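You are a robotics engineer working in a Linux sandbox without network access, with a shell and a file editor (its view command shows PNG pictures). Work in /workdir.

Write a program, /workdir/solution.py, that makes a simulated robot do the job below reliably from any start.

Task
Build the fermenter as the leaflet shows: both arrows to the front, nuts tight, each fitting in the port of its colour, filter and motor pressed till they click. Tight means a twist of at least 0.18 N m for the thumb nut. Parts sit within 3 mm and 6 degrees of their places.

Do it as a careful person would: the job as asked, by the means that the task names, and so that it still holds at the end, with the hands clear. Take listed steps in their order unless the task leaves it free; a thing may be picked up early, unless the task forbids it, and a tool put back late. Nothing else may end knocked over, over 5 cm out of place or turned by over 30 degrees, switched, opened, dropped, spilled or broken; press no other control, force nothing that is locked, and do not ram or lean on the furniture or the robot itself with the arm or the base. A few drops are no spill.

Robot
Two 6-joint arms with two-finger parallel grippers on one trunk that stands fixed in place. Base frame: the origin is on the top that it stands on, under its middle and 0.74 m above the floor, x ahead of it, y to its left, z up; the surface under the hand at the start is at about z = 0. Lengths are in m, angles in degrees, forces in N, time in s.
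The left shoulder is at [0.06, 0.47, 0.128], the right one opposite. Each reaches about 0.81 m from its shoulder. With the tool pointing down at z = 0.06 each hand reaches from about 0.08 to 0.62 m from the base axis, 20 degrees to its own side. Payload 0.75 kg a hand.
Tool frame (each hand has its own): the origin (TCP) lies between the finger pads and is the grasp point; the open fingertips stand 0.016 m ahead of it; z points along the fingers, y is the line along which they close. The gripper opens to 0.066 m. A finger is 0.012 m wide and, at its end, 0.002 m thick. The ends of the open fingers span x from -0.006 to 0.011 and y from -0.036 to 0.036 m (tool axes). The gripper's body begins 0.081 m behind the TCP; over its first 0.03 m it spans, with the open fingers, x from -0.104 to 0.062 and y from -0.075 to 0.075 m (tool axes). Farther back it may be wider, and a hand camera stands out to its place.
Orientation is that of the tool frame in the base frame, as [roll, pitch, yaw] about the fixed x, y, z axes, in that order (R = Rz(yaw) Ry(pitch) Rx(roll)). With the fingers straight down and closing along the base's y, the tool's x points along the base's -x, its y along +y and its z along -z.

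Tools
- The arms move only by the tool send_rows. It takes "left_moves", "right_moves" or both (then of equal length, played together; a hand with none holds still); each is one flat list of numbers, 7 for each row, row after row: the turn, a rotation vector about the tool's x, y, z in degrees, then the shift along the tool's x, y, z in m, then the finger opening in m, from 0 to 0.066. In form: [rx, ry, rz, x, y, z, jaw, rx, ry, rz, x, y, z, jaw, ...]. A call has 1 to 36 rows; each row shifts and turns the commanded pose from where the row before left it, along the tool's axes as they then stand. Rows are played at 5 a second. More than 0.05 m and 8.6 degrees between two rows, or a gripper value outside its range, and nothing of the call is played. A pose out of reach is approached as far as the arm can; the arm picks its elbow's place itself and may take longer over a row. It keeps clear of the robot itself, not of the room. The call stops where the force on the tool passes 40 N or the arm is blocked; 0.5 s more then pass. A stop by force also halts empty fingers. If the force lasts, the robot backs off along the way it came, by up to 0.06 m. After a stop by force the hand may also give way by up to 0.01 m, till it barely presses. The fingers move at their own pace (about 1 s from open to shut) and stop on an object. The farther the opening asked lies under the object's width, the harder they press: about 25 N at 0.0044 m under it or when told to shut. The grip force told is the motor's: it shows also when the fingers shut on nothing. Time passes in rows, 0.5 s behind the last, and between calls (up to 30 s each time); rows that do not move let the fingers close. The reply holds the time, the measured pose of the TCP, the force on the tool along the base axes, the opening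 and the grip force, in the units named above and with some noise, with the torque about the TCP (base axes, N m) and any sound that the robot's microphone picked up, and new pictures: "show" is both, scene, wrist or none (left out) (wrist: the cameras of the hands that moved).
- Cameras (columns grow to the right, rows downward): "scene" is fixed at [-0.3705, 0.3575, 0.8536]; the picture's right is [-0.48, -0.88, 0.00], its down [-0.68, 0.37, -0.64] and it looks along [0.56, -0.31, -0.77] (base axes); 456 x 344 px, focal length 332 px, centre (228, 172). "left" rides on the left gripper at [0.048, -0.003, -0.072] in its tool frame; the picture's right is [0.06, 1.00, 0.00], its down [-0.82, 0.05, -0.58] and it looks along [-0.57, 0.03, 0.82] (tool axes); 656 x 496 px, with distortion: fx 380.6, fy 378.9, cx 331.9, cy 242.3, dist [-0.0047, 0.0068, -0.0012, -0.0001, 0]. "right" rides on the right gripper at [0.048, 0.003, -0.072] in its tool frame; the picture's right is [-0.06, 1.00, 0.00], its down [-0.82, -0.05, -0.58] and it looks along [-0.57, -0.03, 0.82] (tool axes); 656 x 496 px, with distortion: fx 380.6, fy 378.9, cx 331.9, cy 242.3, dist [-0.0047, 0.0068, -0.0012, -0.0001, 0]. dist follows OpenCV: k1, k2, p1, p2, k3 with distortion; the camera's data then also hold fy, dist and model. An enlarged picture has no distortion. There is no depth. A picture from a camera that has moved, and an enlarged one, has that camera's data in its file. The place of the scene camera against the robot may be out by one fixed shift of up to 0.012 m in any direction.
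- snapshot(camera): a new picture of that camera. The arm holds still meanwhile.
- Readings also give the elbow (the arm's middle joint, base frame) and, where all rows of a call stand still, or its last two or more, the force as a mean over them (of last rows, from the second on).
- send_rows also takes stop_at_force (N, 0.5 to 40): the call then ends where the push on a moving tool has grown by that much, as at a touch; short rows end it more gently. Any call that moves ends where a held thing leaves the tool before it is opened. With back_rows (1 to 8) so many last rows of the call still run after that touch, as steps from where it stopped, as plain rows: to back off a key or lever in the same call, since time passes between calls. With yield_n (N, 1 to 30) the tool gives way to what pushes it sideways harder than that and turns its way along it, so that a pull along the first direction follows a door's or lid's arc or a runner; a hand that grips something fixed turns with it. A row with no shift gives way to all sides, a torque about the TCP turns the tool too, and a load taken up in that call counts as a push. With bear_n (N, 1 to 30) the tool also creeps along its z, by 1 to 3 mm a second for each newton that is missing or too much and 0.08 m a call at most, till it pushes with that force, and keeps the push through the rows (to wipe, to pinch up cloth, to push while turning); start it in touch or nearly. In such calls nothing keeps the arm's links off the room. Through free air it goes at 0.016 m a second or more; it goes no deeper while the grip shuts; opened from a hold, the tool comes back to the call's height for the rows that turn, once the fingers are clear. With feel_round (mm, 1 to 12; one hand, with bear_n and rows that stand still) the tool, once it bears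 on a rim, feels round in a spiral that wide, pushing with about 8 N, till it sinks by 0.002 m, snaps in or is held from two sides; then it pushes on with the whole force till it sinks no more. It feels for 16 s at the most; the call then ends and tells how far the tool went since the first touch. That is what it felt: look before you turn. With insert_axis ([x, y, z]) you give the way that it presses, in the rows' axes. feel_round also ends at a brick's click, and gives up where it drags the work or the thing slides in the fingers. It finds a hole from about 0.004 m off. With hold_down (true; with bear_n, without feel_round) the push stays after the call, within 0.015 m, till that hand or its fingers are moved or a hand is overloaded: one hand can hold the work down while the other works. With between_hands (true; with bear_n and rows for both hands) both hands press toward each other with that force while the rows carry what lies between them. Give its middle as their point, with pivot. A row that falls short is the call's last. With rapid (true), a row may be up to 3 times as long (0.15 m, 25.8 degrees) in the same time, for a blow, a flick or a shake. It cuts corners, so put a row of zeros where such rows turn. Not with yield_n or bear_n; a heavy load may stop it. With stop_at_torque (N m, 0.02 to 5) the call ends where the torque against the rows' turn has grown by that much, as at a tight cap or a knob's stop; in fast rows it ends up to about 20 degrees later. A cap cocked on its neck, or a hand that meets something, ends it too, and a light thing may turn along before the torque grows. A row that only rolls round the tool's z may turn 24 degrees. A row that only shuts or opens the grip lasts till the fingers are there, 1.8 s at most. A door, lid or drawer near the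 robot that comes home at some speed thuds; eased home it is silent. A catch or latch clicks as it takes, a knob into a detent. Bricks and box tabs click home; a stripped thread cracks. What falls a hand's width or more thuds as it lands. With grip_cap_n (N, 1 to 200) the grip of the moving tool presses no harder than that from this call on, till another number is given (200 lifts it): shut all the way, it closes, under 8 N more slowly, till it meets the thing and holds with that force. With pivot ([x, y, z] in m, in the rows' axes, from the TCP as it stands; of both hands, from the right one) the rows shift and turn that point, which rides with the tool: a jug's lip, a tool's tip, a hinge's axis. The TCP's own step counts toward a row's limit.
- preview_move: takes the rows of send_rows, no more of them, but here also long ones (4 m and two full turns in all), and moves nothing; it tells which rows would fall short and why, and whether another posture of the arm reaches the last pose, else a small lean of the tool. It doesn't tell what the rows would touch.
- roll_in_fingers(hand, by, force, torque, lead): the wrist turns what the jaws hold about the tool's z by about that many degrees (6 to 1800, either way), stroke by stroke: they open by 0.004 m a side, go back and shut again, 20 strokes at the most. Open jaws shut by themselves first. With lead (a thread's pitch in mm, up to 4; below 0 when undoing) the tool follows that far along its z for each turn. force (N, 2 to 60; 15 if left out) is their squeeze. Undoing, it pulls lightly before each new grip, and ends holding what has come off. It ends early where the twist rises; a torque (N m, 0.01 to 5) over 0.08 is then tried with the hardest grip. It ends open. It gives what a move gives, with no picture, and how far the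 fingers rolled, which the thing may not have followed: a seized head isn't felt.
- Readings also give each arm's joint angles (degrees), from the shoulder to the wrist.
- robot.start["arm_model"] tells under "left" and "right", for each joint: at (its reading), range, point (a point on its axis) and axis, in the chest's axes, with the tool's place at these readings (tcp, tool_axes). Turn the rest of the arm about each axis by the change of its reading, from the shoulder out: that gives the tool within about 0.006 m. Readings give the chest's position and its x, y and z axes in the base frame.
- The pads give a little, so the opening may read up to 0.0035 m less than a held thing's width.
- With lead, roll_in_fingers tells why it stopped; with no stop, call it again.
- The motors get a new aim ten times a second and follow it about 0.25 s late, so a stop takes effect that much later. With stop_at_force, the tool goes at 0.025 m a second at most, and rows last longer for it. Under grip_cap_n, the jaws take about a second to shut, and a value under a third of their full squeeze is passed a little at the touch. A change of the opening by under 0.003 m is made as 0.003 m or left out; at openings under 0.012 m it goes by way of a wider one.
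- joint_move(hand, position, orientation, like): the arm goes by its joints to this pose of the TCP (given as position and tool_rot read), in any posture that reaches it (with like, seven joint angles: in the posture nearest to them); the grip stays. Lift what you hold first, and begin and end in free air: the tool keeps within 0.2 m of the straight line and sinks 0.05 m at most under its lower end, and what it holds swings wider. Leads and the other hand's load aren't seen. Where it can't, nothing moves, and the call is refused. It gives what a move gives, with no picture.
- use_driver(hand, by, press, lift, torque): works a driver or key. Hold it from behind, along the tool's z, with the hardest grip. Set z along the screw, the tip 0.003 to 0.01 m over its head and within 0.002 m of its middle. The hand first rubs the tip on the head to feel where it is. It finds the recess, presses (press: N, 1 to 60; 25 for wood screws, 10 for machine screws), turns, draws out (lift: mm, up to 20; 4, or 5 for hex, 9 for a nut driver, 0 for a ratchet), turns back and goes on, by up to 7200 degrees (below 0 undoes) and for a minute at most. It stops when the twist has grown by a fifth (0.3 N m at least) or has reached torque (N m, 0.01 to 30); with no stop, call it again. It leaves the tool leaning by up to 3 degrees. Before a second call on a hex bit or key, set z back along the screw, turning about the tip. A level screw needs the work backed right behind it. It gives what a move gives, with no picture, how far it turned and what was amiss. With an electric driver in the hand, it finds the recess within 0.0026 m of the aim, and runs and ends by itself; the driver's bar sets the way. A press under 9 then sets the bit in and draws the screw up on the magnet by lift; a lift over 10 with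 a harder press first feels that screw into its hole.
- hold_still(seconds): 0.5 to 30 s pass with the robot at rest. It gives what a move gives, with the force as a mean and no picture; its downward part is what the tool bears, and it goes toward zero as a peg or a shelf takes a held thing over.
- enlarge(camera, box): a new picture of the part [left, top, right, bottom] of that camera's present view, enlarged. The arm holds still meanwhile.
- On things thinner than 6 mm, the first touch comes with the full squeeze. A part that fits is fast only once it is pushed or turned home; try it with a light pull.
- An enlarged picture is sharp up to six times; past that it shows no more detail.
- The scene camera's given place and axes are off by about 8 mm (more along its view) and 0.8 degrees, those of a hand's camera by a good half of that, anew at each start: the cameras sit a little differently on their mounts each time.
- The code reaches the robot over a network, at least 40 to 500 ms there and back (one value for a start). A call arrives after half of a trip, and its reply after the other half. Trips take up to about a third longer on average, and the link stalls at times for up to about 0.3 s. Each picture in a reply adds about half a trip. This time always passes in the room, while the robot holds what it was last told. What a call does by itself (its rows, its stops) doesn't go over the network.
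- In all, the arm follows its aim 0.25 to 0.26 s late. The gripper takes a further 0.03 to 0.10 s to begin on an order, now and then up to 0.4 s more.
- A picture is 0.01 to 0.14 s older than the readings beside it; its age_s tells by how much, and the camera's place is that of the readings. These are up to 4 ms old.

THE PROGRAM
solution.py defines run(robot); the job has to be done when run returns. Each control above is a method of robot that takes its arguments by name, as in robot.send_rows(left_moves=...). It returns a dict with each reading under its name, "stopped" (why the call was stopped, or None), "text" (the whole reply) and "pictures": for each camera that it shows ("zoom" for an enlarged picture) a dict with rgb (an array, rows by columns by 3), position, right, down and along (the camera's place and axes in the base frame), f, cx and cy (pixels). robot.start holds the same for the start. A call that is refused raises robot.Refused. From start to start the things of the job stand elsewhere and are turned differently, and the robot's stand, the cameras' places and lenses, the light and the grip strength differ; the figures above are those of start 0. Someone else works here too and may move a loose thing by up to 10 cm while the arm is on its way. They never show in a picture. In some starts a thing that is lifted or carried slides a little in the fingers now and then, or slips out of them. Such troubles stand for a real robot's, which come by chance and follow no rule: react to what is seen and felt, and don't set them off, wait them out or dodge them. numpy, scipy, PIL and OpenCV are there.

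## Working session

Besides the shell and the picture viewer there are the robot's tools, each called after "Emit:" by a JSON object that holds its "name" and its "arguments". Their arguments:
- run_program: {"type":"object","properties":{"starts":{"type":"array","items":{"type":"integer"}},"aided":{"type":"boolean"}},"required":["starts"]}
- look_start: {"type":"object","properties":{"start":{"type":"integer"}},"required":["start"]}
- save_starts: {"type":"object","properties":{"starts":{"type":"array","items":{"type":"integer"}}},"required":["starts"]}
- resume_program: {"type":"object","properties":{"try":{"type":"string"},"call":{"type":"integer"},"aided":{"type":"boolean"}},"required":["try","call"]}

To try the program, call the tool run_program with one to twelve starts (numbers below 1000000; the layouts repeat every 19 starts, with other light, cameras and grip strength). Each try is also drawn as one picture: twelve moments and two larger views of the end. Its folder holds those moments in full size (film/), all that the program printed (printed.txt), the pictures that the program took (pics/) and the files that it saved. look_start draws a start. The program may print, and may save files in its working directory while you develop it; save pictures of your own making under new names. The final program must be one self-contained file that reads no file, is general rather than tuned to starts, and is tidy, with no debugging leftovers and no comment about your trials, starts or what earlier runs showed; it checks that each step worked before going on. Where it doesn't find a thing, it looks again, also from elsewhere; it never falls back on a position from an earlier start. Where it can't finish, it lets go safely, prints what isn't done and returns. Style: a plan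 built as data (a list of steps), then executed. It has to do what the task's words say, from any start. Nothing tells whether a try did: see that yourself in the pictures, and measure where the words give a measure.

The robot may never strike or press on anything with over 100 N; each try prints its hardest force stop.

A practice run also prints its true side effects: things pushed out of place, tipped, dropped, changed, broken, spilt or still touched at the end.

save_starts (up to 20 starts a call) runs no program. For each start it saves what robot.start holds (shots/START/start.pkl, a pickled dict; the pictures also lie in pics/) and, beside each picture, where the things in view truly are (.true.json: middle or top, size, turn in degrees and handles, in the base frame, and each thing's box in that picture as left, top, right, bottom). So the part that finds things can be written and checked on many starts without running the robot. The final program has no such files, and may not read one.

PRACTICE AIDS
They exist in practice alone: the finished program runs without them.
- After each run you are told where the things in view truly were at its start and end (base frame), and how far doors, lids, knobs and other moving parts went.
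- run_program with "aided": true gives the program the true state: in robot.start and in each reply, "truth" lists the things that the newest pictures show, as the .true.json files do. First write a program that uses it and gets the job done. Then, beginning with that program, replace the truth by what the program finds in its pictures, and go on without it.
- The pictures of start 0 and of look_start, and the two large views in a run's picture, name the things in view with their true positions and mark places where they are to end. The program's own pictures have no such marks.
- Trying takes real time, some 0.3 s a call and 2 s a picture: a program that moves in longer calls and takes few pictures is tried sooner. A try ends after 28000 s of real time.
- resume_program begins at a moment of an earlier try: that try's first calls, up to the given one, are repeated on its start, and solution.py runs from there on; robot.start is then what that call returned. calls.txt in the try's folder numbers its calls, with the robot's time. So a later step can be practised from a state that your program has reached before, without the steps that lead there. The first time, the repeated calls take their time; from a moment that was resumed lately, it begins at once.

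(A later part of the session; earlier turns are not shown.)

View /workdir/out/m.png

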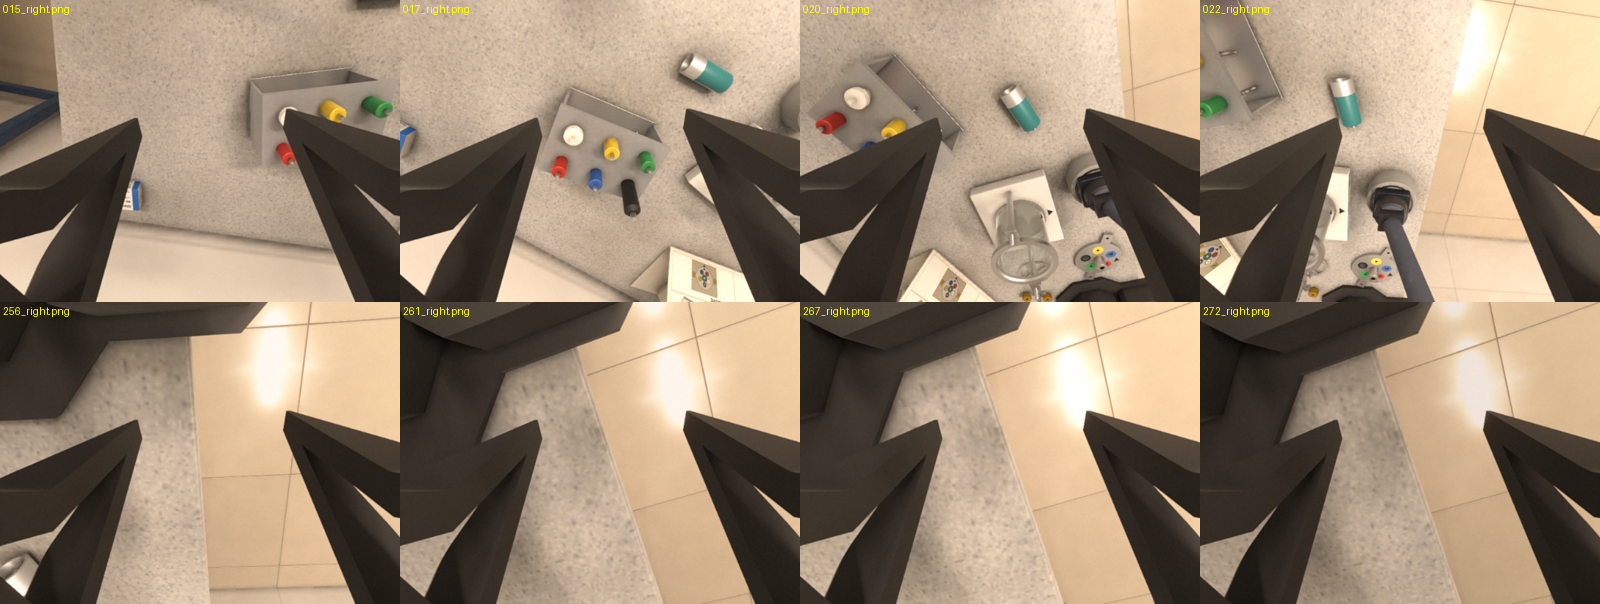

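```bash
cd /workdir && cat src/*.py dev/dbg.py > solution.py && echo "STOP=('place','shaft')" >> solution.py && cat src/10_head.py src/20_fit.py src/63_seed.py
```

```text
"""Builds the fermenter of the leaflet with two soft arms.

The arms' readings are only roughly true, so every grasp and every insertion
is steered by the hand cameras: edge models of the parts are fitted to the
pictures, which tells both where the hand is and how a part sits in it.
Lengths are in metres; angles are in degrees unless a name says otherwise.
"""
from contextlib import suppress
from functools import cache
from typing import NamedTuple

import cv2
import numpy as np
from numpy.linalg import inv, norm
from scipy.ndimage import map_coordinates, minimum_filter1d
from scipy.sparse.csgraph import shortest_path
from scipy.spatial.transform import Rotation

# ------------------------------------------------------------------ geometry

X, Y, Z = np.eye(3)


def unit(v):
    return v / np.maximum(norm(v, axis=-1, keepdims=True), 1e-12)


def rot(radians):
    return cv2.Rodrigues(np.array(radians, float))[0]


def rotvec(R):
    return Rotation.from_matrix(R[:3, :3]).as_rotvec()


def rx(angle):
    return rot(X * np.radians(angle))


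def ry(angle):
    return rot(Y * np.radians(angle))


def rz(angle):
    return rot(Z * np.radians(angle))


def pose(R=np.eye(3), p=(0, 0, 0)):
    T = np.eye(4)
    T[:3, :3], T[:3, 3] = R[:3, :3], p
    return T


def shift(x=0.0, y=0.0, z=0.0):
    return pose(p=(x, y, z))


def apply(T, points):
    return np.asarray(points, float) @ T[:3, :3].T + T[:3, 3]


def twist(T):
    """A pose as six numbers: its rotation vector (radians) and its shift."""
    return np.r_[rotvec(T), T[:3, 3]]


def untwist(v):
    return pose(rot(v[:3]), v[3:])


def heading(v):
    return np.degrees(np.arctan2(v[1], v[0]))


def angle_between(a, b):
    return np.degrees(np.arctan2(norm(np.cross(a, b)), np.dot(a, b)))


def swing(a, b):
    """The least rotation that turns direction a into direction b."""
    return rot(unit(np.cross(a, b)) * np.radians(angle_between(a, b)))


def adjoint(T):
    """Carries a small twist from the frame T into the frame that T is given in."""
    A = np.zeros((6, 6))
    A[:3, :3] = A[3:, 3:] = T[:3, :3]
    A[3:, :3] = np.cross(T[:3, 3], T[:3, :3].T).T
    return A


def spread(turn, move):
    """Covariance of a twist from its spreads in degrees and metres."""
    return np.diag(np.r_[np.radians(turn) * np.ones(3), move * np.ones(3)] ** 2)


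def carry(T, covariance):
    """A twist's covariance, carried from the frame T into the frame that T is given in."""
    return adjoint(T) @ covariance @ adjoint(T).T


# --------------------------------------------------------------- edge models

# The step in Lab colour that is met on going into a face of each kind.
KEYS = {
    "any": (0, 0, 0), "dark": (-1, 0, 0), "bright": (1, 0, 0),
    "red": (0, 0.85, 0.53), "green": (0, -0.87, 0.5), "blue": (0, 0.25, -0.97),
    "yellow": (0, 0, 1), "brass": (0, 0.22, 0.97), "teal": (0, -0.93, -0.36),
}


class Solid:
    """Upright drums (x, y, low, high, radius), blocks (two corners) and flat rings (z, inner, outer)."""

    def __init__(self, drums=(), blocks=(), rings=()):
        self.drums, self.blocks, self.rings = list(drums), list(blocks), list(rings)

    def hides(self, points, eye, margin):
        """Which points lie behind or in the solid, grown by margin."""
        ray = eye - points
        ray[np.abs(ray) < 1e-9] = 1e-9
        hidden = np.zeros(len(points), bool)
        for *at, low, high, radius in self.drums:
            ends = (np.array([[low - margin], [high + margin]]) - points[:, 2]) / ray[:, 2]
            first, last = np.maximum(ends.min(0), 0), np.minimum(ends.max(0), 1)
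            off = points[:, :2] - at
            nearest = np.clip(-np.sum(off * ray[:, :2], 1) / np.sum(ray[:, :2] ** 2, 1), first, last)
            hidden |= (first < last) & (norm(off + nearest[:, None] * ray[:, :2], axis=1) < radius + margin)
        for low, high in self.blocks:
            ends = (np.array([np.subtract(low, margin), np.add(high, margin)])[:, None] - points) / ray
            hidden |= np.maximum(ends.min(0).max(1), 0) < np.minimum(ends.max(0).min(1), 1)
        for z, inner, outer in self.rings:
            t = (z - points[:, 2]) / ray[:, 2]
            r = norm(points[:, :2] + t[:, None] * ray[:, :2], axis=1)
            hidden |= (t > 1e-3) & (t < 1) & (r > inner - margin) & (r < outer + margin)
        return hidden

    def distance(self, points):
        gaps = [np.stack([np.hypot(points[..., 0] - x, points[..., 1] - y) - radius,
                          np.abs(points[..., 2] - (low + high) / 2) - (high - low) / 2], -1)
                for x, y, low, high, radius in self.drums]
        gaps += [np.maximum(low - points, points - high) for low, high in self.blocks]
        return np.min([norm(np.maximum(gap, 0), axis=-1) + np.minimum(gap.max(-1), 0) for gap in gaps], axis=0)

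    def balls(self):
        """Balls (x, y, z, radius) that fill the drums."""
        balls = []
        for x, y, low, high, radius in self.drums:
            size = min(radius, (high - low) / 2)
            for z in np.linspace(low + size, high - size, 1 + int(np.ceil((high - low - 2 * size) / 0.012))):
                for a in np.linspace(0, 2 * np.pi, 1 + int(np.ceil(12 * (1 - size / radius))), endpoint=False):
                    balls.append((x + (radius - size) * np.cos(a), y + (radius - size) * np.sin(a), z, size))
        return np.array(balls)


class Shape:
    """The edges of a part, and the solid that hides some of them, in the part's frame."""

    def __init__(self):
        self.edges = np.zeros((0, 15))  # point, tangent, way into the keyed face, key, side from which it shows
        self.walls, self.solid = [], Solid()

    def add(self, points, tangents, inward, key, side=(0, 0, 0)):
        self.edges = np.vstack([self.edges, np.hstack(np.broadcast_arrays(points, tangents, inward, KEYS[key], side))])

    def circle(self, at, z, radius, key="any", n=32, half=0, arc=(0, 360), inward=None):
        """A level circle; half is 1 for only its near side, -1 for only its far side."""
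        a = np.radians(arc[0] + (arc[1] - arc[0]) * (np.arange(n) + 0.5) / n)
        out = np.c_[np.cos(a), np.sin(a), 0 * a]
        self.add(np.r_[at, z] + radius * out, np.cross(Z, out), -out if inward is None else inward, key, half * out)

    def line(self, a, b, key="any", n=10, up=Z):
        """A straight edge; seen from above, its keyed face lies on its left."""
        a, b = np.array(a, float), np.array(b, float)
        along = unit(b - a)
        self.add(a + np.outer((np.arange(n) + 0.5) / n, b - a), along, np.cross(up, along), key)

    def cylinder(self, at, low, high, radius, key="any", n=10):
        """An upright solid cylinder, with n samples on either outline of its wall."""
        self.walls.append((np.array(at, float), low, high, radius, key, n))
        self.solid.drums.append((*at, low, high, radius))

    def outline(self, eye):
        """The edge samples that a camera at eye can see."""
        rows = [self.edges]
        for at, low, high, radius, key, n in self.walls:
            to_eye = eye[:2] - at
            opening = np.arccos(min(1.0, radius / max(norm(to_eye), 1e-9)))
            for side in (-1, 1):
                a = np.arctan2(to_eye[1], to_eye[0]) + side * opening
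                out = np.array([np.cos(a), np.sin(a), 0])
                row = np.tile(np.r_[np.r_[at, 0] + radius * out, Z, -out, KEYS[key], 0, 0, 0], (n, 1))
                row[:, 2] = low + (high - low) * (np.arange(n) + 0.5) / max(n, 1)
                rows.append(row)
        edges = np.vstack(rows)
        facing = np.sum((eye - edges[:, :3]) * edges[:, 12:], axis=1) >= 0
        return edges[facing & ~self.solid.hides(edges[:, :3], eye, -0.0003)]


class View:
    """One picture, free of distortion, ready for edge searches."""

    def __init__(self, picture):
        f = picture["f"]
        self.K = np.array([[f, 0, picture["cx"] - 0.5], [0, picture.get("fy", f), picture["cy"] - 0.5], [0, 0, 1]])
        self.rgb = np.ascontiguousarray(picture["rgb"], np.uint8)
        if picture.get("dist") is not None:
            self.rgb = cv2.undistort(self.rgb, self.K, np.array(picture["dist"], float))
        self.size = np.array(self.rgb.shape[1::-1])
        self.lab = cv2.cvtColor(cv2.GaussianBlur(self.rgb.astype(np.float32) / 255, (0, 0), 0.8), cv2.COLOR_RGB2Lab)
        self.fine = [cv2.Sobel(self.lab, -1, 1 - k, k, scale=1 / 8) for k in (0, 1)]
        self.coarse = [cv2.GaussianBlur(slope, (0, 0), 1.5) for slope in self.fine]
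        axes = np.array([picture["right"], picture["down"], picture["along"]], float).T
        self.told = pose(Rotation.from_matrix(axes).as_matrix(), picture["position"])
        self.place = self.told
        self.blind = np.zeros(self.rgb.shape[:2], bool)
        self.screens = []  # solids that may stand in front, each with the camera's pose in its frame

    def project(self, points):
        points = np.asarray(points, float)
        return points[..., :2] / np.maximum(points[..., 2:], 1e-3) * np.diag(self.K)[:2] + self.K[:2, 2]

    def ray(self, pixel):
        pixel = np.asarray(pixel, float)
        flat = (pixel - self.K[:2, 2]) / np.diag(self.K)[:2]
        return unit(np.concatenate([flat, np.ones(flat.shape[:-1] + (1,))], axis=-1))

    def pixel(self, points):
        """Where points of the base frame show."""
        return self.project(apply(inv(self.place), points))

    def ground(self, pixel, z):
        """The point of the base frame at height z that a pixel shows."""
        ray = self.ray(pixel) @ self.place[:3, :3].T
        return self.place[:3, 3] + ray * (z - self.place[2, 3]) / np.minimum(ray[..., 2:], -1e-3)

    def shows(self, pixels):
        inside = np.all((pixels > 3) & (pixels < self.size - 4), axis=-1)
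        at = np.clip(np.rint(pixels), 0, self.size - 1).astype(int)
        return inside & ~self.blind[at[..., 1], at[..., 0]]

    def unhidden(self, points):
        """Which points of the camera's frame show in the picture, with nothing in front."""
        seen = (points[:, 2] > 0.02) & self.shows(self.project(points))
        for screen, into in self.screens:
            seen &= ~screen.hides(apply(into, points), into[:3, 3], 0.0015)
        return seen

    def sees(self, point):
        return self.unhidden(apply(inv(self.place), [point]))[0]

    def samples(self, shape, T):
        """Visible edge samples of a shape at pose T: point, pixel, inward normal, key."""
        edges = shape.outline(inv(T)[:3, 3])
        edges = edges[self.unhidden(apply(T, edges[:, :3]))]
        points = apply(T, edges[:, :3])
        pixels = self.project(points)
        along = self.project(points + 1e-4 * edges[:, 3:6] @ T[:3, :3].T) - pixels
        inward = self.project(points + 1e-4 * edges[:, 6:9] @ T[:3, :3].T) - pixels
        normals = unit(along[:, ::-1] * (1, -1))
        normals[np.sum(normals * inward, 1) < 0] *= -1
        return edges[:, :3], pixels, normals, edges[:, 9:12]

    def steps(self, slopes, pixels, normals, keys, stretch):
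        """How sharply the colour steps as keyed along a stretch of edge, for several pixels of each sample."""
        along, across = (normals[:, ::-1] * (1, -1))[:, None], 0
        for offset in stretch:
            at = (pixels + offset * along).astype(np.float32)
            for slope, share in zip(slopes, normals.T.astype(np.float32) / len(stretch)):
                across += cv2.remap(slope, at, None, cv2.INTER_LINEAR) * share[:, None, None]
        keyed = np.einsum("nmc,nc->nm", across, keys.astype(np.float32))
        return np.where(keys.any(1)[:, None], np.maximum(keyed, 0), np.abs(across[..., 0])) * self.shows(pixels)


class Fit:
    """A shape's pose in a camera's frame, with how well the picture bears it out."""

    def __init__(self, T, weight=np.zeros((6, 6)), hits=0, count=0):
        self.T, self.weight, self.hits, self.count = T, weight, hits, count
        self.share = hits / max(count, 1)

    def merit(self):
        return self.hits * self.share ** 2

    def good(self, share=0.5, hits=25):
        return self.share >= share and self.hits >= hits

    def refuted(self):
        """Whether enough of the shape is in view to tell that it isn't there."""
        return self.count >= 20 and self.share < 0.3 or self.count >= 60 and self.share < 0.4


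def sensitivity(view, T, points, normals):
    """Pixels that each sample moves along its normal for a twist of the shape."""
    seen = apply(T, points)
    pull = normals * np.diag(view.K)[:2] / seen[:, 2:]
    pull = np.c_[pull, -np.sum(pull * seen[:, :2], 1) / seen[:, 2]] @ T[:3, :3]
    return np.c_[np.cross(points, pull), pull]


def nearest_edges(view, pixels, normals, keys, width):
    """For each sample, the offset of the likeliest edge along its normal, and its strength."""
    offsets = np.arange(-2.5 * width - 1, 2.5 * width + 1.01, 0.5)
    line = pixels[:, None] + offsets[:, None] * normals[:, None]
    step = view.steps(view.fine, line, normals, keys, (-3, -1.5, 0, 1.5, 3))
    before, here, after = step[:, :-2], step[:, 1:-1], step[:, 2:]
    strength = here ** 2 / (here ** 2 + 2.0 ** 2) * ((here > before) & (here >= after) & (here > 0.6))
    best = np.arange(len(pixels)), np.argmax(strength * np.exp(-0.5 * (offsets[1:-1] / width) ** 2), axis=1)
    bend = np.minimum(before[best] - 2 * here[best] + after[best], -1e-6)
    return offsets[1:-1][best[1]] + np.clip(0.25 * (before[best] - after[best]) / bend, -0.25, 0.25), strength[best]


def refine(view, shape, guess, doubt, T, widths=(6, 4, 3, 2, 2, 1.4, 1, 1, 0.8)):
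    """Pulls a shape from T onto the picture's edges; doubt is the guess's covariance in the camera's frame."""
    prior = inv(carry(inv(guess), doubt))
    for width in widths:
        points, pixels, normals, keys = view.samples(shape, T)
        if len(points) < 8:
            return Fit(guess)
        offset, strength = nearest_edges(view, pixels, normals, keys, width)
        J, away, step = sensitivity(view, T, points, normals), twist(inv(guess) @ T), np.zeros(6)
        for _ in range(4):
            trust = np.sqrt(strength) / (1 + ((offset - J @ step) / width) ** 2) ** 2 / (1.5 * width) ** 2
            weight = (J.T * trust) @ J
            step = np.linalg.solve(weight + prior, (J.T * trust) @ offset - prior @ away)
        T = T @ untwist(step)
    hits = np.sum((np.abs(offset - J @ step) < 0.9) & (strength > 0.2))
    return Fit(T, weight, int(hits), len(points))


def match(view, shape, guesses, doubt, reach, tries=4):
    """Slides a shape over the picture, up to reach pixels from each guess, and refines its best places."""
    line = 2.5 * np.arange(-round(reach / 2.5), round(reach / 2.5) + 1)
    moves, places = np.stack(np.meshgrid(line, line), -1).reshape(-1, 2), []
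    for guess in guesses:
        _, pixels, normals, keys = view.samples(shape, guess)
        if len(pixels) < 8:
            continue
        some, middle = slice(None, None, 1 + len(pixels) // 200), pixels.mean(0)
        step = view.steps(view.coarse, pixels[some, None] + moves, normals[some], keys[some], (-2, 2))
        score = (np.mean(step / (step + 1.2), 0) - 0.2) * len(pixels) ** 0.3
        for _ in range(tries):
            move = moves[np.argmax(score)]
            places.append((score.max(), guess, middle, move))
            score[norm(moves - move, axis=1) < 7] = -9
    fits = [refine(view, shape, guess, doubt, pose(guess, swing(view.ray(at), view.ray(at + move)) @ guess[:3, 3]))
            for score, guess, at, move in sorted(places, key=lambda place: -place[0])[:tries] if score > -9]
    return max(fits, key=Fit.merit, default=Fit(guesses[0]))


# ------------------------------------------------------------ finding things

CELL = 0.002
TABLE = np.stack(np.meshgrid(np.arange(-0.14, 0.6, CELL), np.arange(-0.7, 0.7, CELL), 0), -1)[:, :, 0]


def plan_view(view, z):
    """A picture's colours on a grid over the table at height z, and which cells it shows."""
    points = apply(inv(view.place), TABLE + z * Z)
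    pixels = view.project(points)
    shown = view.shows(pixels) & (points[..., 2] > 0.02) & (points[..., 2] < 0.75)
    return cv2.remap(view.lab, pixels.astype(np.float32), None, cv2.INTER_LINEAR), shown


def peaks(score, z, least, count):
    cells = np.argwhere((score >= cv2.dilate(score, np.ones((13, 13)))) & (score > least))
    return [TABLE[i, j] + z * Z for i, j in sorted(cells, key=lambda cell: -score[tuple(cell)])[:count]]


def rings(view, z, radii):
    """The likeliest middles of level circles of these radii at height z."""
    lab, shown = plan_view(view, z)
    light = cv2.GaussianBlur(lab[..., 0], (0, 0), 0.7)
    slope = (cv2.Sobel(light, -1, 1, 0) + 1j * cv2.Sobel(light, -1, 0, 1)) / 8
    edges = slope ** 2 / (np.abs(slope) ** 2 + 1.5 ** 2) * cv2.erode(shown.astype(np.uint8), np.ones((5, 5)))
    line = CELL * np.arange(-35, 36)
    out = line + 1j * line[:, None]
    band = sum(np.exp(-0.5 * ((np.abs(out) - radius) / 0.0025) ** 2) for radius in radii)
    ring = band * np.exp(2j * np.angle(out)) / band.sum()
    return peaks(cv2.filter2D(edges.real, -1, ring.real) + cv2.filter2D(edges.imag, -1, ring.imag), z, 0.15, 3)


def corners(view, z):
    """Poses at the ends of long level edges: x runs along the edge, y points to its brighter side."""
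    lines = cv2.createLineSegmentDetector().detect((2.55 * view.lab[..., 0]).astype(np.uint8))[0]
    for ends in np.reshape([] if lines is None else lines, (-1, 2, 2)):
        a, b = view.ground(ends, z)
        if norm(ends[0] - ends[1]) > 50 and view.shows(ends.mean(0)) and 0.06 < norm(b - a) < 0.5:
            yield pose(rz(heading(b - a)), a), pose(rz(heading(b - a)), b)


def spun(rest, tag, point, yaws):
    """A resting pose at each yaw, with its point tag always over the given point."""
    return np.array([pose(rz(yaw), point * (1, 1, 0)) @ shift(*-apply(rest, tag)[:2]) @ rest for yaw in yaws])


def by_colour(view, rest, tags):
    """Groups of poses that bring most of a resting thing's tags (colour: point) onto patches of their colours."""
    z = np.mean(apply(rest, list(tags.values()))[:, 2])
    yaws = range(0, 360, 6) if apply(rest, [*tags.values(), Z])[:, :2].any() else [0]
    lab, shown = plan_view(view, z)
    tint, patches = lab - np.median(view.lab[~view.blind][::50], axis=0), []
    for colour in tags:
        key = np.float32(KEYS[colour])
        along = tint @ key
        purity = np.maximum(along - norm((tint - along[..., None] * key)[..., 1:], axis=-1), 0) * shown
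        patches.append(cv2.GaussianBlur(purity, (0, 0), 4) - cv2.blur(purity, (41, 41)))
    for tag, patch in zip(tags.values(), patches):
        for point in filter(view.sees, peaks(patch, z, 2, 8)):
            poses = spun(rest, tag, point, yaws)
            cells = [((poses @ (*other, 1))[:, 1::-1] - TABLE[0, 0, 1::-1]).T / CELL for other in tags.values()]
            agreeing = sum(map_coordinates(other, at, order=0) > 2 for other, at in zip(patches, cells))
            if agreeing.max() > len(tags) / 2:
                yield poses[agreeing == agreeing.max()]
```

Emit:
{"name": "run_program", "arguments": {"starts": [214,205], "aided": true}}

```text
start 214: the program ran to its end; ended at 118 s after 35 calls; force stops 0; side effects: none; picture: runs/052_start214/film.png
truly, at the start (base frame, m): stirrer shaft middle [0.191, 0.284, 0.073], turned -65.0 degrees; head plate middle [0.018, 0.277, 0.017], turned -114.0 degrees; acidity probe middle [0.332, -0.281, 0.082], turned -72.0 degrees; oxygen probe middle [0.314, -0.229, 0.082], turned -72.0 degrees; temperature probe middle [0.261, -0.247, 0.084], turned -72.0 degrees; air pipe middle [0.244, -0.195, 0.079], turned -72.0 degrees; condenser middle [0.297, -0.177, 0.131], turned -72.0 degrees; thumb nut middle [0.184, 0.4, 0.009], turned 147.0 degrees; thumb nut middle [0.24, 0.378, 0.009], turned 77.0 degrees; air filter middle [0.278, -0.299, 0.122], turned 108.0 degrees; stirrer motor middle [0.095, -0.184, 0.018], turned 106.0 degrees; probe holder middle [0.288, -0.238, 0.057], turned -72.0 degrees; fermenter stand middle [0.168, 0.05, 0.079], turned -90.0 degrees; leaflet middle [0.452, 0.331, 0.133], turned -76.0 degrees
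truly, at the end (base frame, m): stirrer shaft middle [0.191, 0.284, 0.073], turned -65.0 degrees; head plate middle [0.018, 0.277, 0.017], turned -114.0 degrees; acidity probe middle [0.332, -0.281, 0.082], turned -72.0 degrees; oxygen probe middle [0.314, -0.229, 0.082], turned -72.0 degrees; temperature probe middle [0.261, -0.247, 0.084], turned -72.0 degrees; air pipe middle [0.244, -0.195, 0.079], turned -72.0 degrees; condenser middle [0.297, -0.177, 0.131], turned -72.0 degrees; thumb nut middle [0.184, 0.4, 0.009], turned 147.0 degrees; thumb nut middle [0.24, 0.378, 0.009], turned 77.0 degrees; air filter middle [0.278, -0.299, 0.122], turned 108.0 degrees; stirrer motor middle [0.095, -0.184, 0.018], turned 106.0 degrees; fermenter stand middle [0.168, 0.05, 0.079], turned -90.0 degrees; probe holder middle [0.288, -0.238, 0.057], turned -72.0 degrees; leaflet middle [0.452, 0.331, 0.133], turned -76.0 degrees; glass slide carton middle [0.548, -0.53, 0.014], turned -83.0 degrees

start 205: the program ran to its end; ended at 129 s after 37 calls; force stops 0; side effects: none; picture: runs/052_start205/film.png
truly, at the start (base frame, m): stirrer shaft middle [0.283, 0.203, 0.073], turned -88.0 degrees; head plate middle [0.111, 0.234, 0.017], turned 1.0 degrees; acidity probe middle [0.262, -0.325, 0.082], turned -74.0 degrees; oxygen probe middle [0.246, -0.272, 0.082], turned -74.0 degrees; temperature probe middle [0.192, -0.287, 0.084], turned -74.0 degrees; air pipe middle [0.177, -0.235, 0.079], turned -74.0 degrees; condenser middle [0.231, -0.219, 0.131], turned -74.0 degrees; thumb nut middle [0.186, 0.358, 0.009], turned 72.0 degrees; thumb nut middle [0.326, 0.373, 0.009], turned 102.0 degrees; air filter middle [0.208, -0.34, 0.122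], turned 106.0 degrees; stirrer motor middle [0.018, -0.292, 0.018], turned 89.0 degrees; fermenter stand middle [0.168, 0.0, 0.079], turned -90.0 degrees; probe holder middle [0.219, -0.28, 0.057], turned -74.0 degrees; leaflet middle [0.487, 0.298, 0.133], turned -85.0 degrees; glass slide carton middle [0.548, -0.58, 0.014], turned -83.0 degrees
truly, at the end (base frame, m): stirrer shaft middle [0.283, 0.203, 0.073], turned -88.0 degrees; head plate middle [0.111, 0.234, 0.017], turned 1.0 degrees; acidity probe middle [0.262, -0.325, 0.082], turned -74.0 degrees; oxygen probe middle [0.246, -0.272, 0.082], turned -74.0 degrees; temperature probe middle [0.192, -0.287, 0.084], turned -74.0 degrees; air pipe middle [0.177, -0.235, 0.079], turned -74.0 degrees; condenser middle [0.231, -0.219, 0.131], turned -74.0 degrees; thumb nut middle [0.186, 0.358, 0.009], turned 72.0 degrees; thumb nut middle [0.326, 0.373, 0.009], turned 102.0 degrees; air filter middle [0.208, -0.34, 0.122], turned 106.0 degrees; stirrer motor middle [0.018, -0.292, 0.018], turned 89.0 degrees; fermenter stand middle [0.168, 0.0, 0.079], turned -90.0 degrees; probe holder middle [0.219, -0.28, 0.057], turned -74.0 degrees; leaflet middle [0.487, 0.298, 0.133], turned -85.0 degrees; glass slide carton middle [0.548, -0.58, 0.014], turned -83.0 degrees
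```

```bash
cd /workdir && for s in 214 205; do grep locate runs/052_start$s/log.txt | cut -c1-230; echo; done; cat src/30_parts.py | sed -n 1,162p
```

```text
9   locate plate  5:101/447 7:389/393 9:416/422 p[ 33.1 300.6   0.2] ax[ 0. -0.] yaw-111.7 mark 0 ERR[15.1 23.6  0.2] true[0.018, 0.277, 0.017] y-114 t0
9   locate holder  3:79/405 5:65/376 NO
9   locate stand  3:99/338 5:79/331 7:260/313 9:70/291 p[190.9  53.7  -0.4] ax[ 0. -0.] yaw-87.9 mark 1 ERR[22.9  3.7 -0.4] true[0.168, 0.05, 0.079] y-90 t0
18   locate plate  14:92/423 16:179/436 18:214/440 NO
18   locate holder  14:383/424 16:44/338 p[ 293.6 -240.8   -0. ] ax[ 0. -0.] yaw-71.6 mark 2 ERR[ 5.6 -2.8 -0. ] true[0.288, -0.238, 0.057] y-72 t0
18   locate stand  12:21/152 14:71/294 16:273/333 18:51/160 p[180.9  50.4  -0.1] ax[-0. -0.] yaw-89.8 mark 1 ERR[12.9  0.4 -0.1] true[0.168, 0.05, 0.079] y-90 t0
18   locate leaflet  3:170/192 5:205/227 7:33/33 12:140/164 14:118/128 16:103/108 p[466.1 335.   -3. ] ax[-0. -0.] yaw-76.2 mark None ERR[14.1  4.  -1. ] true[0.452, 0.331, 0.133] y-76 t0
18   locate shaft  3:123/140 5:76/168 7:119/164 9:27/112 14:39/152 18:29/84 p[198.8 282.8  -0.5] ax[-0. -0.] yaw0.1 mark None ERR[ 7.8 -1.2 -0.5] true[0.191, 0.284, 0.073] y-65 t0
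18   locate motor  7:90/166 9:76/165 14:99/171 16:115/172 18:110/158 p[ 120.7 -223.5   17.6] ax[-15.4  55.2] yaw-164.4 mark None ERR[14.5  0.4 -0.4] true[0.095, -0.184, 0.018] y106 t90
18   locate first nut  3:61/77 5:59/77 7:50/55 9:42/103 12:13/89 16:47/54 18:52/82 p[252.6 379.7   0.2] ax[-0. -0.] yaw0.3 mark None ERR[12.6  1.7 -0.2] true[0.24, 0.378, 0.009] y77 t0
18   locate second nut  3:44/56 5:39/71 7:87/130 9:42/103 12:13/89 16:53/83 18:52/82 p[ -62.5 -366.3   12.6] ax[-55.9  12.7] yaw77.2 mark None ERR[-310.9 -742.4    3.6] true[0.24, 0.378, 0.009] y77 t0
20   locate stand  20:260/329 p[181.   50.7   0.1] ax[-0. -0.] yaw-89.5 mark 1 ERR[13.   0.7  0.1] true[0.168, 0.05, 0.079] y-90 t0
22   locate stand  22:246/291 p[180.5  50.5  -0. ] ax[0. 0.] yaw-89.6 mark 1 ERR[12.5  0.5 -0. ] true[0.168, 0.05, 0.079] y-90 t0
24   locate holder  24:322/360 p[ 300.9 -237.4    0. ] ax[0. 0.] yaw-71.4 mark 2 ERR[12.9  0.6  0. ] true[0.288, -0.238, 0.057] y-72 t0
26   locate holder  26:392/413 p[ 301. -237.    0.] ax[-0.  0.] yaw-71.3 mark 2 ERR[13.  1.  0.] true[0.288, -0.238, 0.057] y-72 t0
29   locate plate  29:454/460 p[ 28.6 275.7   0.1] ax[-0.  0.] yaw-113.1 mark 0 ERR[10.6 -1.3  0.1] true[0.018, 0.277, 0.017] y-114 t0
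31   locate plate  31:426/427 p[ 29.3 276.    0.1] ax[0. 0.] yaw-113.2 mark 0 ERR[11.3 -1.   0.1] true[0.018, 0.277, 0.017] y-114 t0
33   locate stand  33:257/331 p[180.   49.7  -0.1] ax[ 0. -0.] yaw-89.7 mark 1 ERR[12.  -0.3 -0.1] true[0.168, 0.05, 0.079] y-90 t0
35   locate stand  35:272/289 p[180.   49.7   0.1] ax[0. 0.] yaw-89.8 mark 1 ERR[12.  -0.3  0.1] true[0.168, 0.05, 0.079] y-90 t0

9   locate plate  5:379/444 7:414/465 9:426/462 p[112.4 230.3   0.1] ax[-0.  0.] yaw-0.5 mark 0 ERR[ 1.4 -3.7  0.1] true[0.111, 0.234, 0.017] y1 t0
9   locate holder  NO
9   locate stand  3:80/293 5:59/316 7:267/337 9:139/190 p[164.4  -1.2  -0. ] ax[-0. -0.] yaw-91.2 mark 1 ERR[-3.6 -1.2 -0. ] true[0.168, 0.0, 0.079] y-90 t0
18   locate plate  16:178/201 18:312/336 p[115.6 229.7   0.5] ax[-0.  0.] yaw0.9 mark 0 ERR[ 4.6 -4.3  0.5] true[0.111, 0.234, 0.017] y1 t0
18   locate holder  12:308/317 14:381/422 16:321/357 18:194/209 p[ 223.1 -277.9   -0. ] ax[-0.  0.] yaw-73.9 mark 2 ERR[ 4.1  2.1 -0. ] true[0.219, -0.28, 0.057] y-74 t0
18   locate stand  14:50/207 16:278/343 18:112/137 p[171.3   0.3  -0.6] ax[ 0. -0.] yaw-90.0 mark 1 ERR[ 3.3  0.3 -0.6] true[0.168, 0.0, 0.079] y-90 t0
18   locate leaflet  3:176/205 5:205/229 7:30/38 9:42/75 14:100/107 16:85/90 18:21/30 p[494.4 300.4  -3.4] ax[ 0. -0.] yaw-85.2 mark None ERR[ 7.4  2.4 -1.4] true[0.487, 0.298, 0.133] y-85 t0
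18   locate shaft  5:133/151 7:94/94 9:100/102 14:40/58 18:53/153 p[286.2 204.8  -1.7] ax[0. 0.] yaw-0.3 mark None ERR[ 3.2  1.8 -1.7] true[0.283, 0.203, 0.073] y-88 t0
18   locate motor  7:63/155 9:77/81 16:104/126 18:115/165 p[  21.1 -334.6   17.8] ax[ 0.9 57.3] yaw-0.9 mark None ERR[ 3.8 -1.1 -0.2] true[0.018, -0.292, 0.018] y89 t90
18   locate first nut  3:66/76 5:65/76 7:63/76 9:37/94 16:37/44 18:55/65 p[327.5 377.2  -0.4] ax[0. 0.] yaw0.0 mark None ERR[ 1.5  4.2 -0.8] true[0.326, 0.373, 0.009] y102 t0
18   locate second nut  3:59/77 5:60/80 7:58/77 9:37/94 16:37/44 18:55/65 p[191.4 367.5  14. ] ax[-11.2 -56.2] yaw-11.3 mark None ERR[3.7 1.1 5. ] true[0.186, 0.358, 0.009] y72 t0
20   locate stand  20:89/315 NO
22   locate stand  22:232/291 p[171.3   0.3  -0.1] ax[-0. -0.] yaw-89.7 mark 1 ERR[ 3.3  0.3 -0.1] true[0.168, 0.0, 0.079] y-90 t0
24   locate stand  24:283/331 p[171.6   0.1  -0.1] ax[0. 0.] yaw-90.0 mark 1 ERR[ 3.6  0.1 -0.1] true[0.168, 0.0, 0.079] y-90 t0
26   locate holder  26:356/386 p[ 223.5 -279.1    0.1] ax[ 0. -0.] yaw-73.7 mark 2 ERR[4.5 0.9 0.1] true[0.219, -0.28, 0.057] y-74 t0
28   locate holder  28:383/423 p[ 223.6 -279.2    0.1] ax[0. 0.] yaw-73.7 mark 2 ERR[4.6 0.8 0.1] true[0.219, -0.28, 0.057] y-74 t0
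31   locate plate  31:437/451 p[113.6 234.    0.3] ax[-0. -0.] yaw0.9 mark 0 ERR[2.6 0.  0.3] true[0.111, 0.234, 0.017] y1 t0
33   locate plate  33:429/461 p[114.3 234.3   0.2] ax[0. 0.] yaw0.9 mark 0 ERR[3.3 0.3 0.2] true[0.111, 0.234, 0.017] y1 t0
35   locate stand  35:256/334 p[170.6   0.6   0.1] ax[-0. -0.] yaw-90.0 mark 1 ERR[2.6 0.6 0.1] true[0.168, 0.0, 0.079] y-90 t0
37   locate stand  37:286/312 p[170.9   0.7   0.2] ax[0. 0.] yaw-90.1 mark 1 ERR[2.9 0.7 0.2] true[0.168, 0.0, 0.079] y-90 t0

# ----------------------------------------------------------------- the parts
# Each part has its axis along z. The stand's and the plate's arrows point along
# -y. A fitting has its origin where its collar rests on the plate or holder.

AXIS = (0.0, 0.0)
STAND_BASE, VESSEL_FLOOR, RIM, STUD_TOP, STUD_OUT = 0.030, 0.036, 0.138, 0.159, 0.078
PLATE_TOP, BOSS_TOP, PORT_OUT = 0.008, 0.034, 0.034
SHAFT_TOP, NUT_TOP, MOTOR_TOP, CAP_TOP, FILTER_TOP, HOLDER_TOP = 0.146, 0.0172, 0.077, 0.030, 0.0227, 0.104
PORTS = {colour: rz(angle)[:2, 0] * PORT_OUT
         for colour, angle in dict(yellow=18, dark=90, green=162, red=234, blue=306).items()}
SLOTS = {name: np.array([0.055 * i, 0.028 * j]) for name, (i, j) in dict(
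    red=(1, 1), blue=(0, 1), green=(-1, -1), yellow=(0, -1), filter=(1, -1), condenser=(-1, 1)).items()}
NUTS = ("first nut", "second nut")
COLOURS = dict(green="green", yellow="yellow", blue="blue", red="red", condenser="dark", filter="bright",
               motor="teal", **dict.fromkeys(NUTS, "brass"))
RODS = dict(yellow=(0.080, 0.003), blue=(0.085, 0.006), red=(0.085, 0.006), green=(0.090, 0.003),
            condenser=(0.020, 0.006))  # length and radius


def add_arrow(shape, tip, z):
    corners = [(0, -tip, z), (0.009, 0.012 - tip, z), (-0.009, 0.012 - tip, z)]
    for k in range(3):
        shape.line(corners[k - 1], corners[k], "dark", 6)


def add_flange(shape, top, lug_end, lug_side):
    """The round flange with two lugs that the stand and the plate share."""
    for side in (0, 180):
        shape.circle(AXIS, top, 0.06, n=44, arc=(side + 13, side + 167))
        lug = np.array([[0.061, -lug_side, top], [lug_end, -lug_side, top],
                        [lug_end, lug_side, top], [0.061, lug_side, top]]) @ rz(side).T
        for a, b in zip(lug, lug[1:]):
            shape.line(a, b, n=8)
        shape.solid.blocks.append((lug.min(0) - 0.008 * Z, lug.max(0)))


def stand_shape():
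    shape = Shape()
    corners = np.array([[-0.095, -0.08, 0], [0.095, -0.08, 0], [0.095, 0.08, 0], [-0.095, 0.08, 0]])
    for a, b in zip(corners, np.roll(corners, -1, 0)):
        points, along = a + np.outer(np.linspace(0.06, 0.94, 24), b - a), unit(b - a)
        inward = np.cross(Z, along)
        shape.add(points + 0.0008 * inward + STAND_BASE * Z, along, inward, "bright", inward)
    add_arrow(shape, 0.074, STAND_BASE)
    add_flange(shape, RIM, 0.086, 0.008)
    shape.cylinder(AXIS, STAND_BASE, RIM - 0.016, 0.052, n=0)
    shape.circle(AXIS, RIM, 0.051, n=48, half=-1)
    shape.circle(AXIS, RIM - 0.003, 0.048, n=64)
    shape.solid.rings += [(RIM, 0.051, 0.06), (RIM - 0.003, 0.048, 0.06), (RIM - 0.008, 0.048, 0.06)]
    for x in (-STUD_OUT, STUD_OUT):
        shape.cylinder((x, 0), STAND_BASE, RIM - 0.008, 0.006, n=14)
        shape.circle((x, 0), STAND_BASE, 0.006, n=10, half=1)
        shape.cylinder((x, 0), RIM, STUD_TOP - 0.002, 0.003, n=5)
    return shape


def plate_shape():
    shape = Shape()
    for colour, bore in dict(yellow=0.0034, dark=0.0073, green=0.0032, red=0.0061, blue=0.0061).items():
        shape.circle(PORTS[colour], PLATE_TOP, 0.0133, colour, 40)
        shape.circle(PORTS[colour], PLATE_TOP, bore, n=14)
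    add_flange(shape, PLATE_TOP, 0.090, 0.012)
    add_arrow(shape, 0.057, PLATE_TOP)
    shape.cylinder(AXIS, 0, PLATE_TOP, 0.06, n=0)
    shape.cylinder(AXIS, PLATE_TOP, BOSS_TOP - 0.001, 0.013, n=6)
    shape.circle(AXIS, PLATE_TOP, 0.013, n=20, half=1)
    for x in (-STUD_OUT, STUD_OUT):
        shape.circle((x, 0), PLATE_TOP, 0.0036, n=10)
    return shape


def shaft_shape():
    shape = Shape()
    shape.circle(AXIS, 0.004, 0.047, n=72)
    shape.circle(AXIS, 0.004, 0.040, n=60)
    shape.cylinder(AXIS, 0.075, SHAFT_TOP - 0.005, 0.005, n=18)
    shape.circle(AXIS, SHAFT_TOP, 0.0025, n=10, half=-1)
    shape.cylinder(AXIS, 0.02, 0.065, 0.019, n=0)
    return shape


def nut_shape():
    shape, neck = Shape(), 0.0052
    shape.cylinder(AXIS, neck, NUT_TOP, 0.0137, "brass", 6)
    shape.cylinder(AXIS, 0, neck, 0.0077, "brass", 4)
    for z in (neck, NUT_TOP):
        shape.circle(AXIS, z, 0.0133, "brass", 64, half=-1)
        shape.circle(AXIS, z, 0.0133, n=48, half=1)
        shape.solid.rings.append((z, 0, 0.03))  # the shiny wall counts only where it is seen from the side
    for z in (0, neck):
        shape.circle(AXIS, z, 0.0077, n=24, half=1)
    for z in (0, NUT_TOP):
        shape.circle(AXIS, z, 0.0033, n=20)
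    return shape


def motor_shape():
    shape = Shape()
    shape.cylinder(AXIS, 0.024, MOTOR_TOP - 0.004, 0.018, "teal", 28)
    shape.cylinder(AXIS, 0, 0.024, 0.018, n=10)
    shape.circle(AXIS, 0.024, 0.018, "teal", 64, half=1, inward=Z)
    shape.circle(AXIS, 0, 0.018, n=48)
    shape.circle(AXIS, MOTOR_TOP, 0.016, n=32)
    return shape


def leaflet_shape():
    shape, sheet = Shape(), pose(rx(61), (0, -0.1, 0.007))
    outline = [(-0.21, 0.28), (-0.21, 0), (0.21, 0), (0.21, 0.28)]
    picture = [(0.06, 0.012), (0.14, 0.012), (0.14, 0.081), (0.06, 0.081), (0.06, 0.012)]
    for corners, key in ((outline, "bright"), (picture, "dark"), ([(0, 0.01), (0, 0.27)], "any"),
                         ([(-0.2, 0.098), (0.2, 0.098)], "any")):
        corners = apply(sheet, np.c_[corners, np.zeros(len(corners))])
        for a, b in zip(corners, corners[1:]):
            shape.line(a, b, key, int(norm(b - a) / 0.006), sheet[:3, 2])
    return shape


def add_head(shape, name, at=AXIS, z=0.0):
    """What shows of a fitting above the plate or the holder."""
    if name == "condenser":
        shape.cylinder(at, z, z + 0.058, 0.0114, "dark", 20)
        shape.circle(at, z, 0.0114, "dark", 36, half=1)
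        shape.circle(at, z + 0.058, 0.0114, "dark", 20, half=-1)
        shape.cylinder(at, z, z + 0.074, 0.005, n=0)
    elif name == "filter":
        shape.cylinder(at, z, z + 0.014, 0.007, n=5)
        shape.circle(at, z, 0.007, n=20, half=1)
        shape.cylinder(at, z + 0.014, z + FILTER_TOP, 0.0125, n=4)
        shape.circle(at, z + 0.014, 0.0125, n=32, half=1)
        shape.circle(at, z + FILTER_TOP, 0.0125, "bright", 44)
        shape.cylinder(at, z, z + 0.035, 0.003, n=0)
    else:
        shape.cylinder(at, z, z + CAP_TOP - 0.001, 0.0099, name, 12)
        shape.circle(at, z + 0.0003, 0.0099, name, 32, half=1)
        shape.circle(at, z + CAP_TOP - 0.001, 0.0099, name, 32, half=-1)
        shape.cylinder(at, z, z + 0.040, 0.0035, n=0)
    return shape


def fitting_shape(name):
    shape = add_head(Shape(), name)
    if name in RODS:
        length, radius = RODS[name]
        shape.cylinder(AXIS, 0.004 - length, 0, radius, n=int(length / 0.003))
        shape.circle(AXIS, -length, radius - 0.002, n=12, half=1)
    return shape


def holder_shape(stock):
    shape = Shape()
    corners = np.array([[-1, -1, 0], [1, -1, 0], [1, 1, 0], [-1, 1, 0]]) * (0.085, 0.055, 0) + HOLDER_TOP * Z
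    for k in range(4):
        shape.line(corners[k - 1], corners[k], n=20)
    for name, at in SLOTS.items():
        if name in stock:
            add_head(shape, name, at, HOLDER_TOP)
        elif name in RODS:
            shape.circle(at, HOLDER_TOP, RODS[name][1] + 0.0006, "dark", 20)
    return shape
```

```bash
cd /workdir && python -c "
import cv2,numpy as np
a=[cv2.imread(f'runs/052_start214/v/{n:04d}.jpg') for n in (7,3)]
cv2.imwrite('out/m.png',np.hstack(a))"; grep -n "raised\|def \|for " dev/n9.py | head -30; head -20 dev/n8.py dev/n9.py dev/n6.py; du -sh runs; df -h . | tail -1; ls -d runs/*/v | wc -l
```

```text
4:for f in sorted(glob.glob('/workdir/runs/0[34][24569]_*/log.txt')+glob.glob('/workdir/runs/047_*/log.txt')):
7:    L=open(f).read().split('\n'); J={j[0]:j for j in joints(run)}; k=-1; on=False; zs=None
8:    for a,l in zip(L,L[1:]):
19:            i=next((i for i,t in enumerate(tips) if t[2]<14.5),len(tips)-1)
23:for new in (0,1):
24:    A=np.array([r[:-1] for r in R if r[0]==new],float); ok=A[:,2]>0
28:for r in R:
==> dev/n8.py <==
"""bias of the nut's in-hand fit, for shape variants"""
exec(open('/workdir/dev/lib.py').read())
def old():
    shape = Shape()
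    shape.cylinder(AXIS, 0.0058, NUT_TOP, 0.0136, "brass", 4)
    shape.circle(AXIS, NUT_TOP, 0.0133, "brass", 64, half=-1)
    shape.circle(AXIS, NUT_TOP, 0.0133, n=48, half=1)
    shape.circle(AXIS, 0.0058, 0.0136, "brass", 64, half=1)
    for z in (0, NUT_TOP): shape.circle(AXIS, z, 0.0033, n=20)
    shape.solid = Solid(rings=[(NUT_TOP, 0.0027, 0.05)])
    return shape
def var(neck=0.0052,wall=0.0137,far=0.0133,near=0.0133,hole=0.0032,nw=6,low=None,lowkey='any',ring=0.03,top=NUT_TOP):
    shape=Shape()
    shape.cylinder(AXIS, neck, top, wall, "brass", nw)
    shape.cylinder(AXIS, 0, neck, 0.0077, "brass", 4)
    for z in (neck, top):
        shape.circle(AXIS, z, far, "brass", 64, half=-1)
        shape.circle(AXIS, z, (low or near) if z==neck else near, lowkey if z==neck else 'any', n=48, half=1)
        shape.solid.rings.append((z, 0, ring))
    for z in (0, neck): shape.circle(AXIS, z, 0.0077, n=24, half=1)

==> dev/n9.py <==
"""where nuts went on, and where not, in the hand's level axes"""
exec(open('/workdir/dev/lib.py').read())
R=[]
for f in sorted(glob.glob('/workdir/runs/0[34][24569]_*/log.txt')+glob.glob('/workdir/runs/047_*/log.txt')):
    run=f.split('/')[-2]
    if run<'039': continue
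    L=open(f).read().split('\n'); J={j[0]:j for j in joints(run)}; k=-1; on=False; zs=None
    for a,l in zip(L,L[1:]):
        if ' way ' in l: k=-1
        m=re.match(r'(\d+) +fit . \w+ nut.*ERR\[(.*?)\]',l)
        if m: zs=float(m[2].split()[2])
        m=re.match(r'(\d+) +hand . (\w+ nut) \S+ \[(.*?)\]',l)
        if m and re.match(m[1]+r' +fit . plate',a):
            k+=1; on=True; tips=[]; cnt=int(re.search(r'plate (\d+)/',a)[1])
        m=re.match(r'(\d+) +\w+ tip\[(.*?)\].* w([\d.]+)',l)
        if on and m: tips.append(np.array(m[2].split(),float)); n=int(m[1]); w=float(m[3])
        if on and 'lowered' in l:
            on=False; T=forward(np.zeros(3),J[n][3]); y=unit(T[:3,1]*(1,1,0)); x=np.cross(y,-Z)
            i=next((i for i,t in enumerate(tips) if t[2]<14.5),len(tips)-1)
            p=rz(-90)@tips[i]+rz(137*k)@X*0.5*np.sqrt(k); p0=rz(-90)@tips[i-1]+rz(137*k)@X*0.5*np.sqrt(k)

==> dev/n6.py <==
exec(open('/workdir/dev/lib.py').read())
import collections
def variant(end=0.0,neck=5.8,rc=7.4,rn=13.3,rf=13.3,rw=13.6,bore=3.3,outer=30):
    shape=Shape(); end,neck,rc,rn,rf,rw,bore,outer=np.array([end,neck,rc,rn,rf,rw,bore,outer])/1000
    shape.cylinder(AXIS, neck, NUT_TOP, rw, "brass", 6); shape.cylinder(AXIS,end,neck,rc,'brass',4)
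    for z,a,b in ((neck,rf,rn),(NUT_TOP,0.0133,0.0133)):
        shape.circle(AXIS, z, a, "brass", 64, half=-1); shape.circle(AXIS, z, b, n=48, half=1)
    for z in (end, neck): shape.circle(AXIS, z, rc, n=24, half=1)
    shape.circle(AXIS, end, bore, n=20); shape.circle(AXIS, NUT_TOP, 0.0033, n=20)
    shape.solid.rings=[(z, 0.0027, outer) for z in (neck,NUT_TOP)]
    return shape
C=[]
for d in sorted(glob.glob('/workdir/runs/04[56]*')):
    run=d.split('/')[-1]; b=bench(run); todo={}
    for l in open(d+'/log.txt'):
        m=re.match(r'(\d+)\s+fit (.) (\w+ nut) (\d+)/(\d+).* t(90|180)$',l)
        if m and int(m[4])>48: todo[int(m[1])]=m[3],int(m[6])
    for n,(name,t) in list(todo.items())[:7]:
        v=vload(run,n,b); p=b.things[name]; p.shape=variant(); f=b.fit(v,p,[p.T],0.005,2)
        v.coarse=v.rgb=v.lab=None
12G	runs
/dev/vda        252G   13G   69G  16% /
126
```

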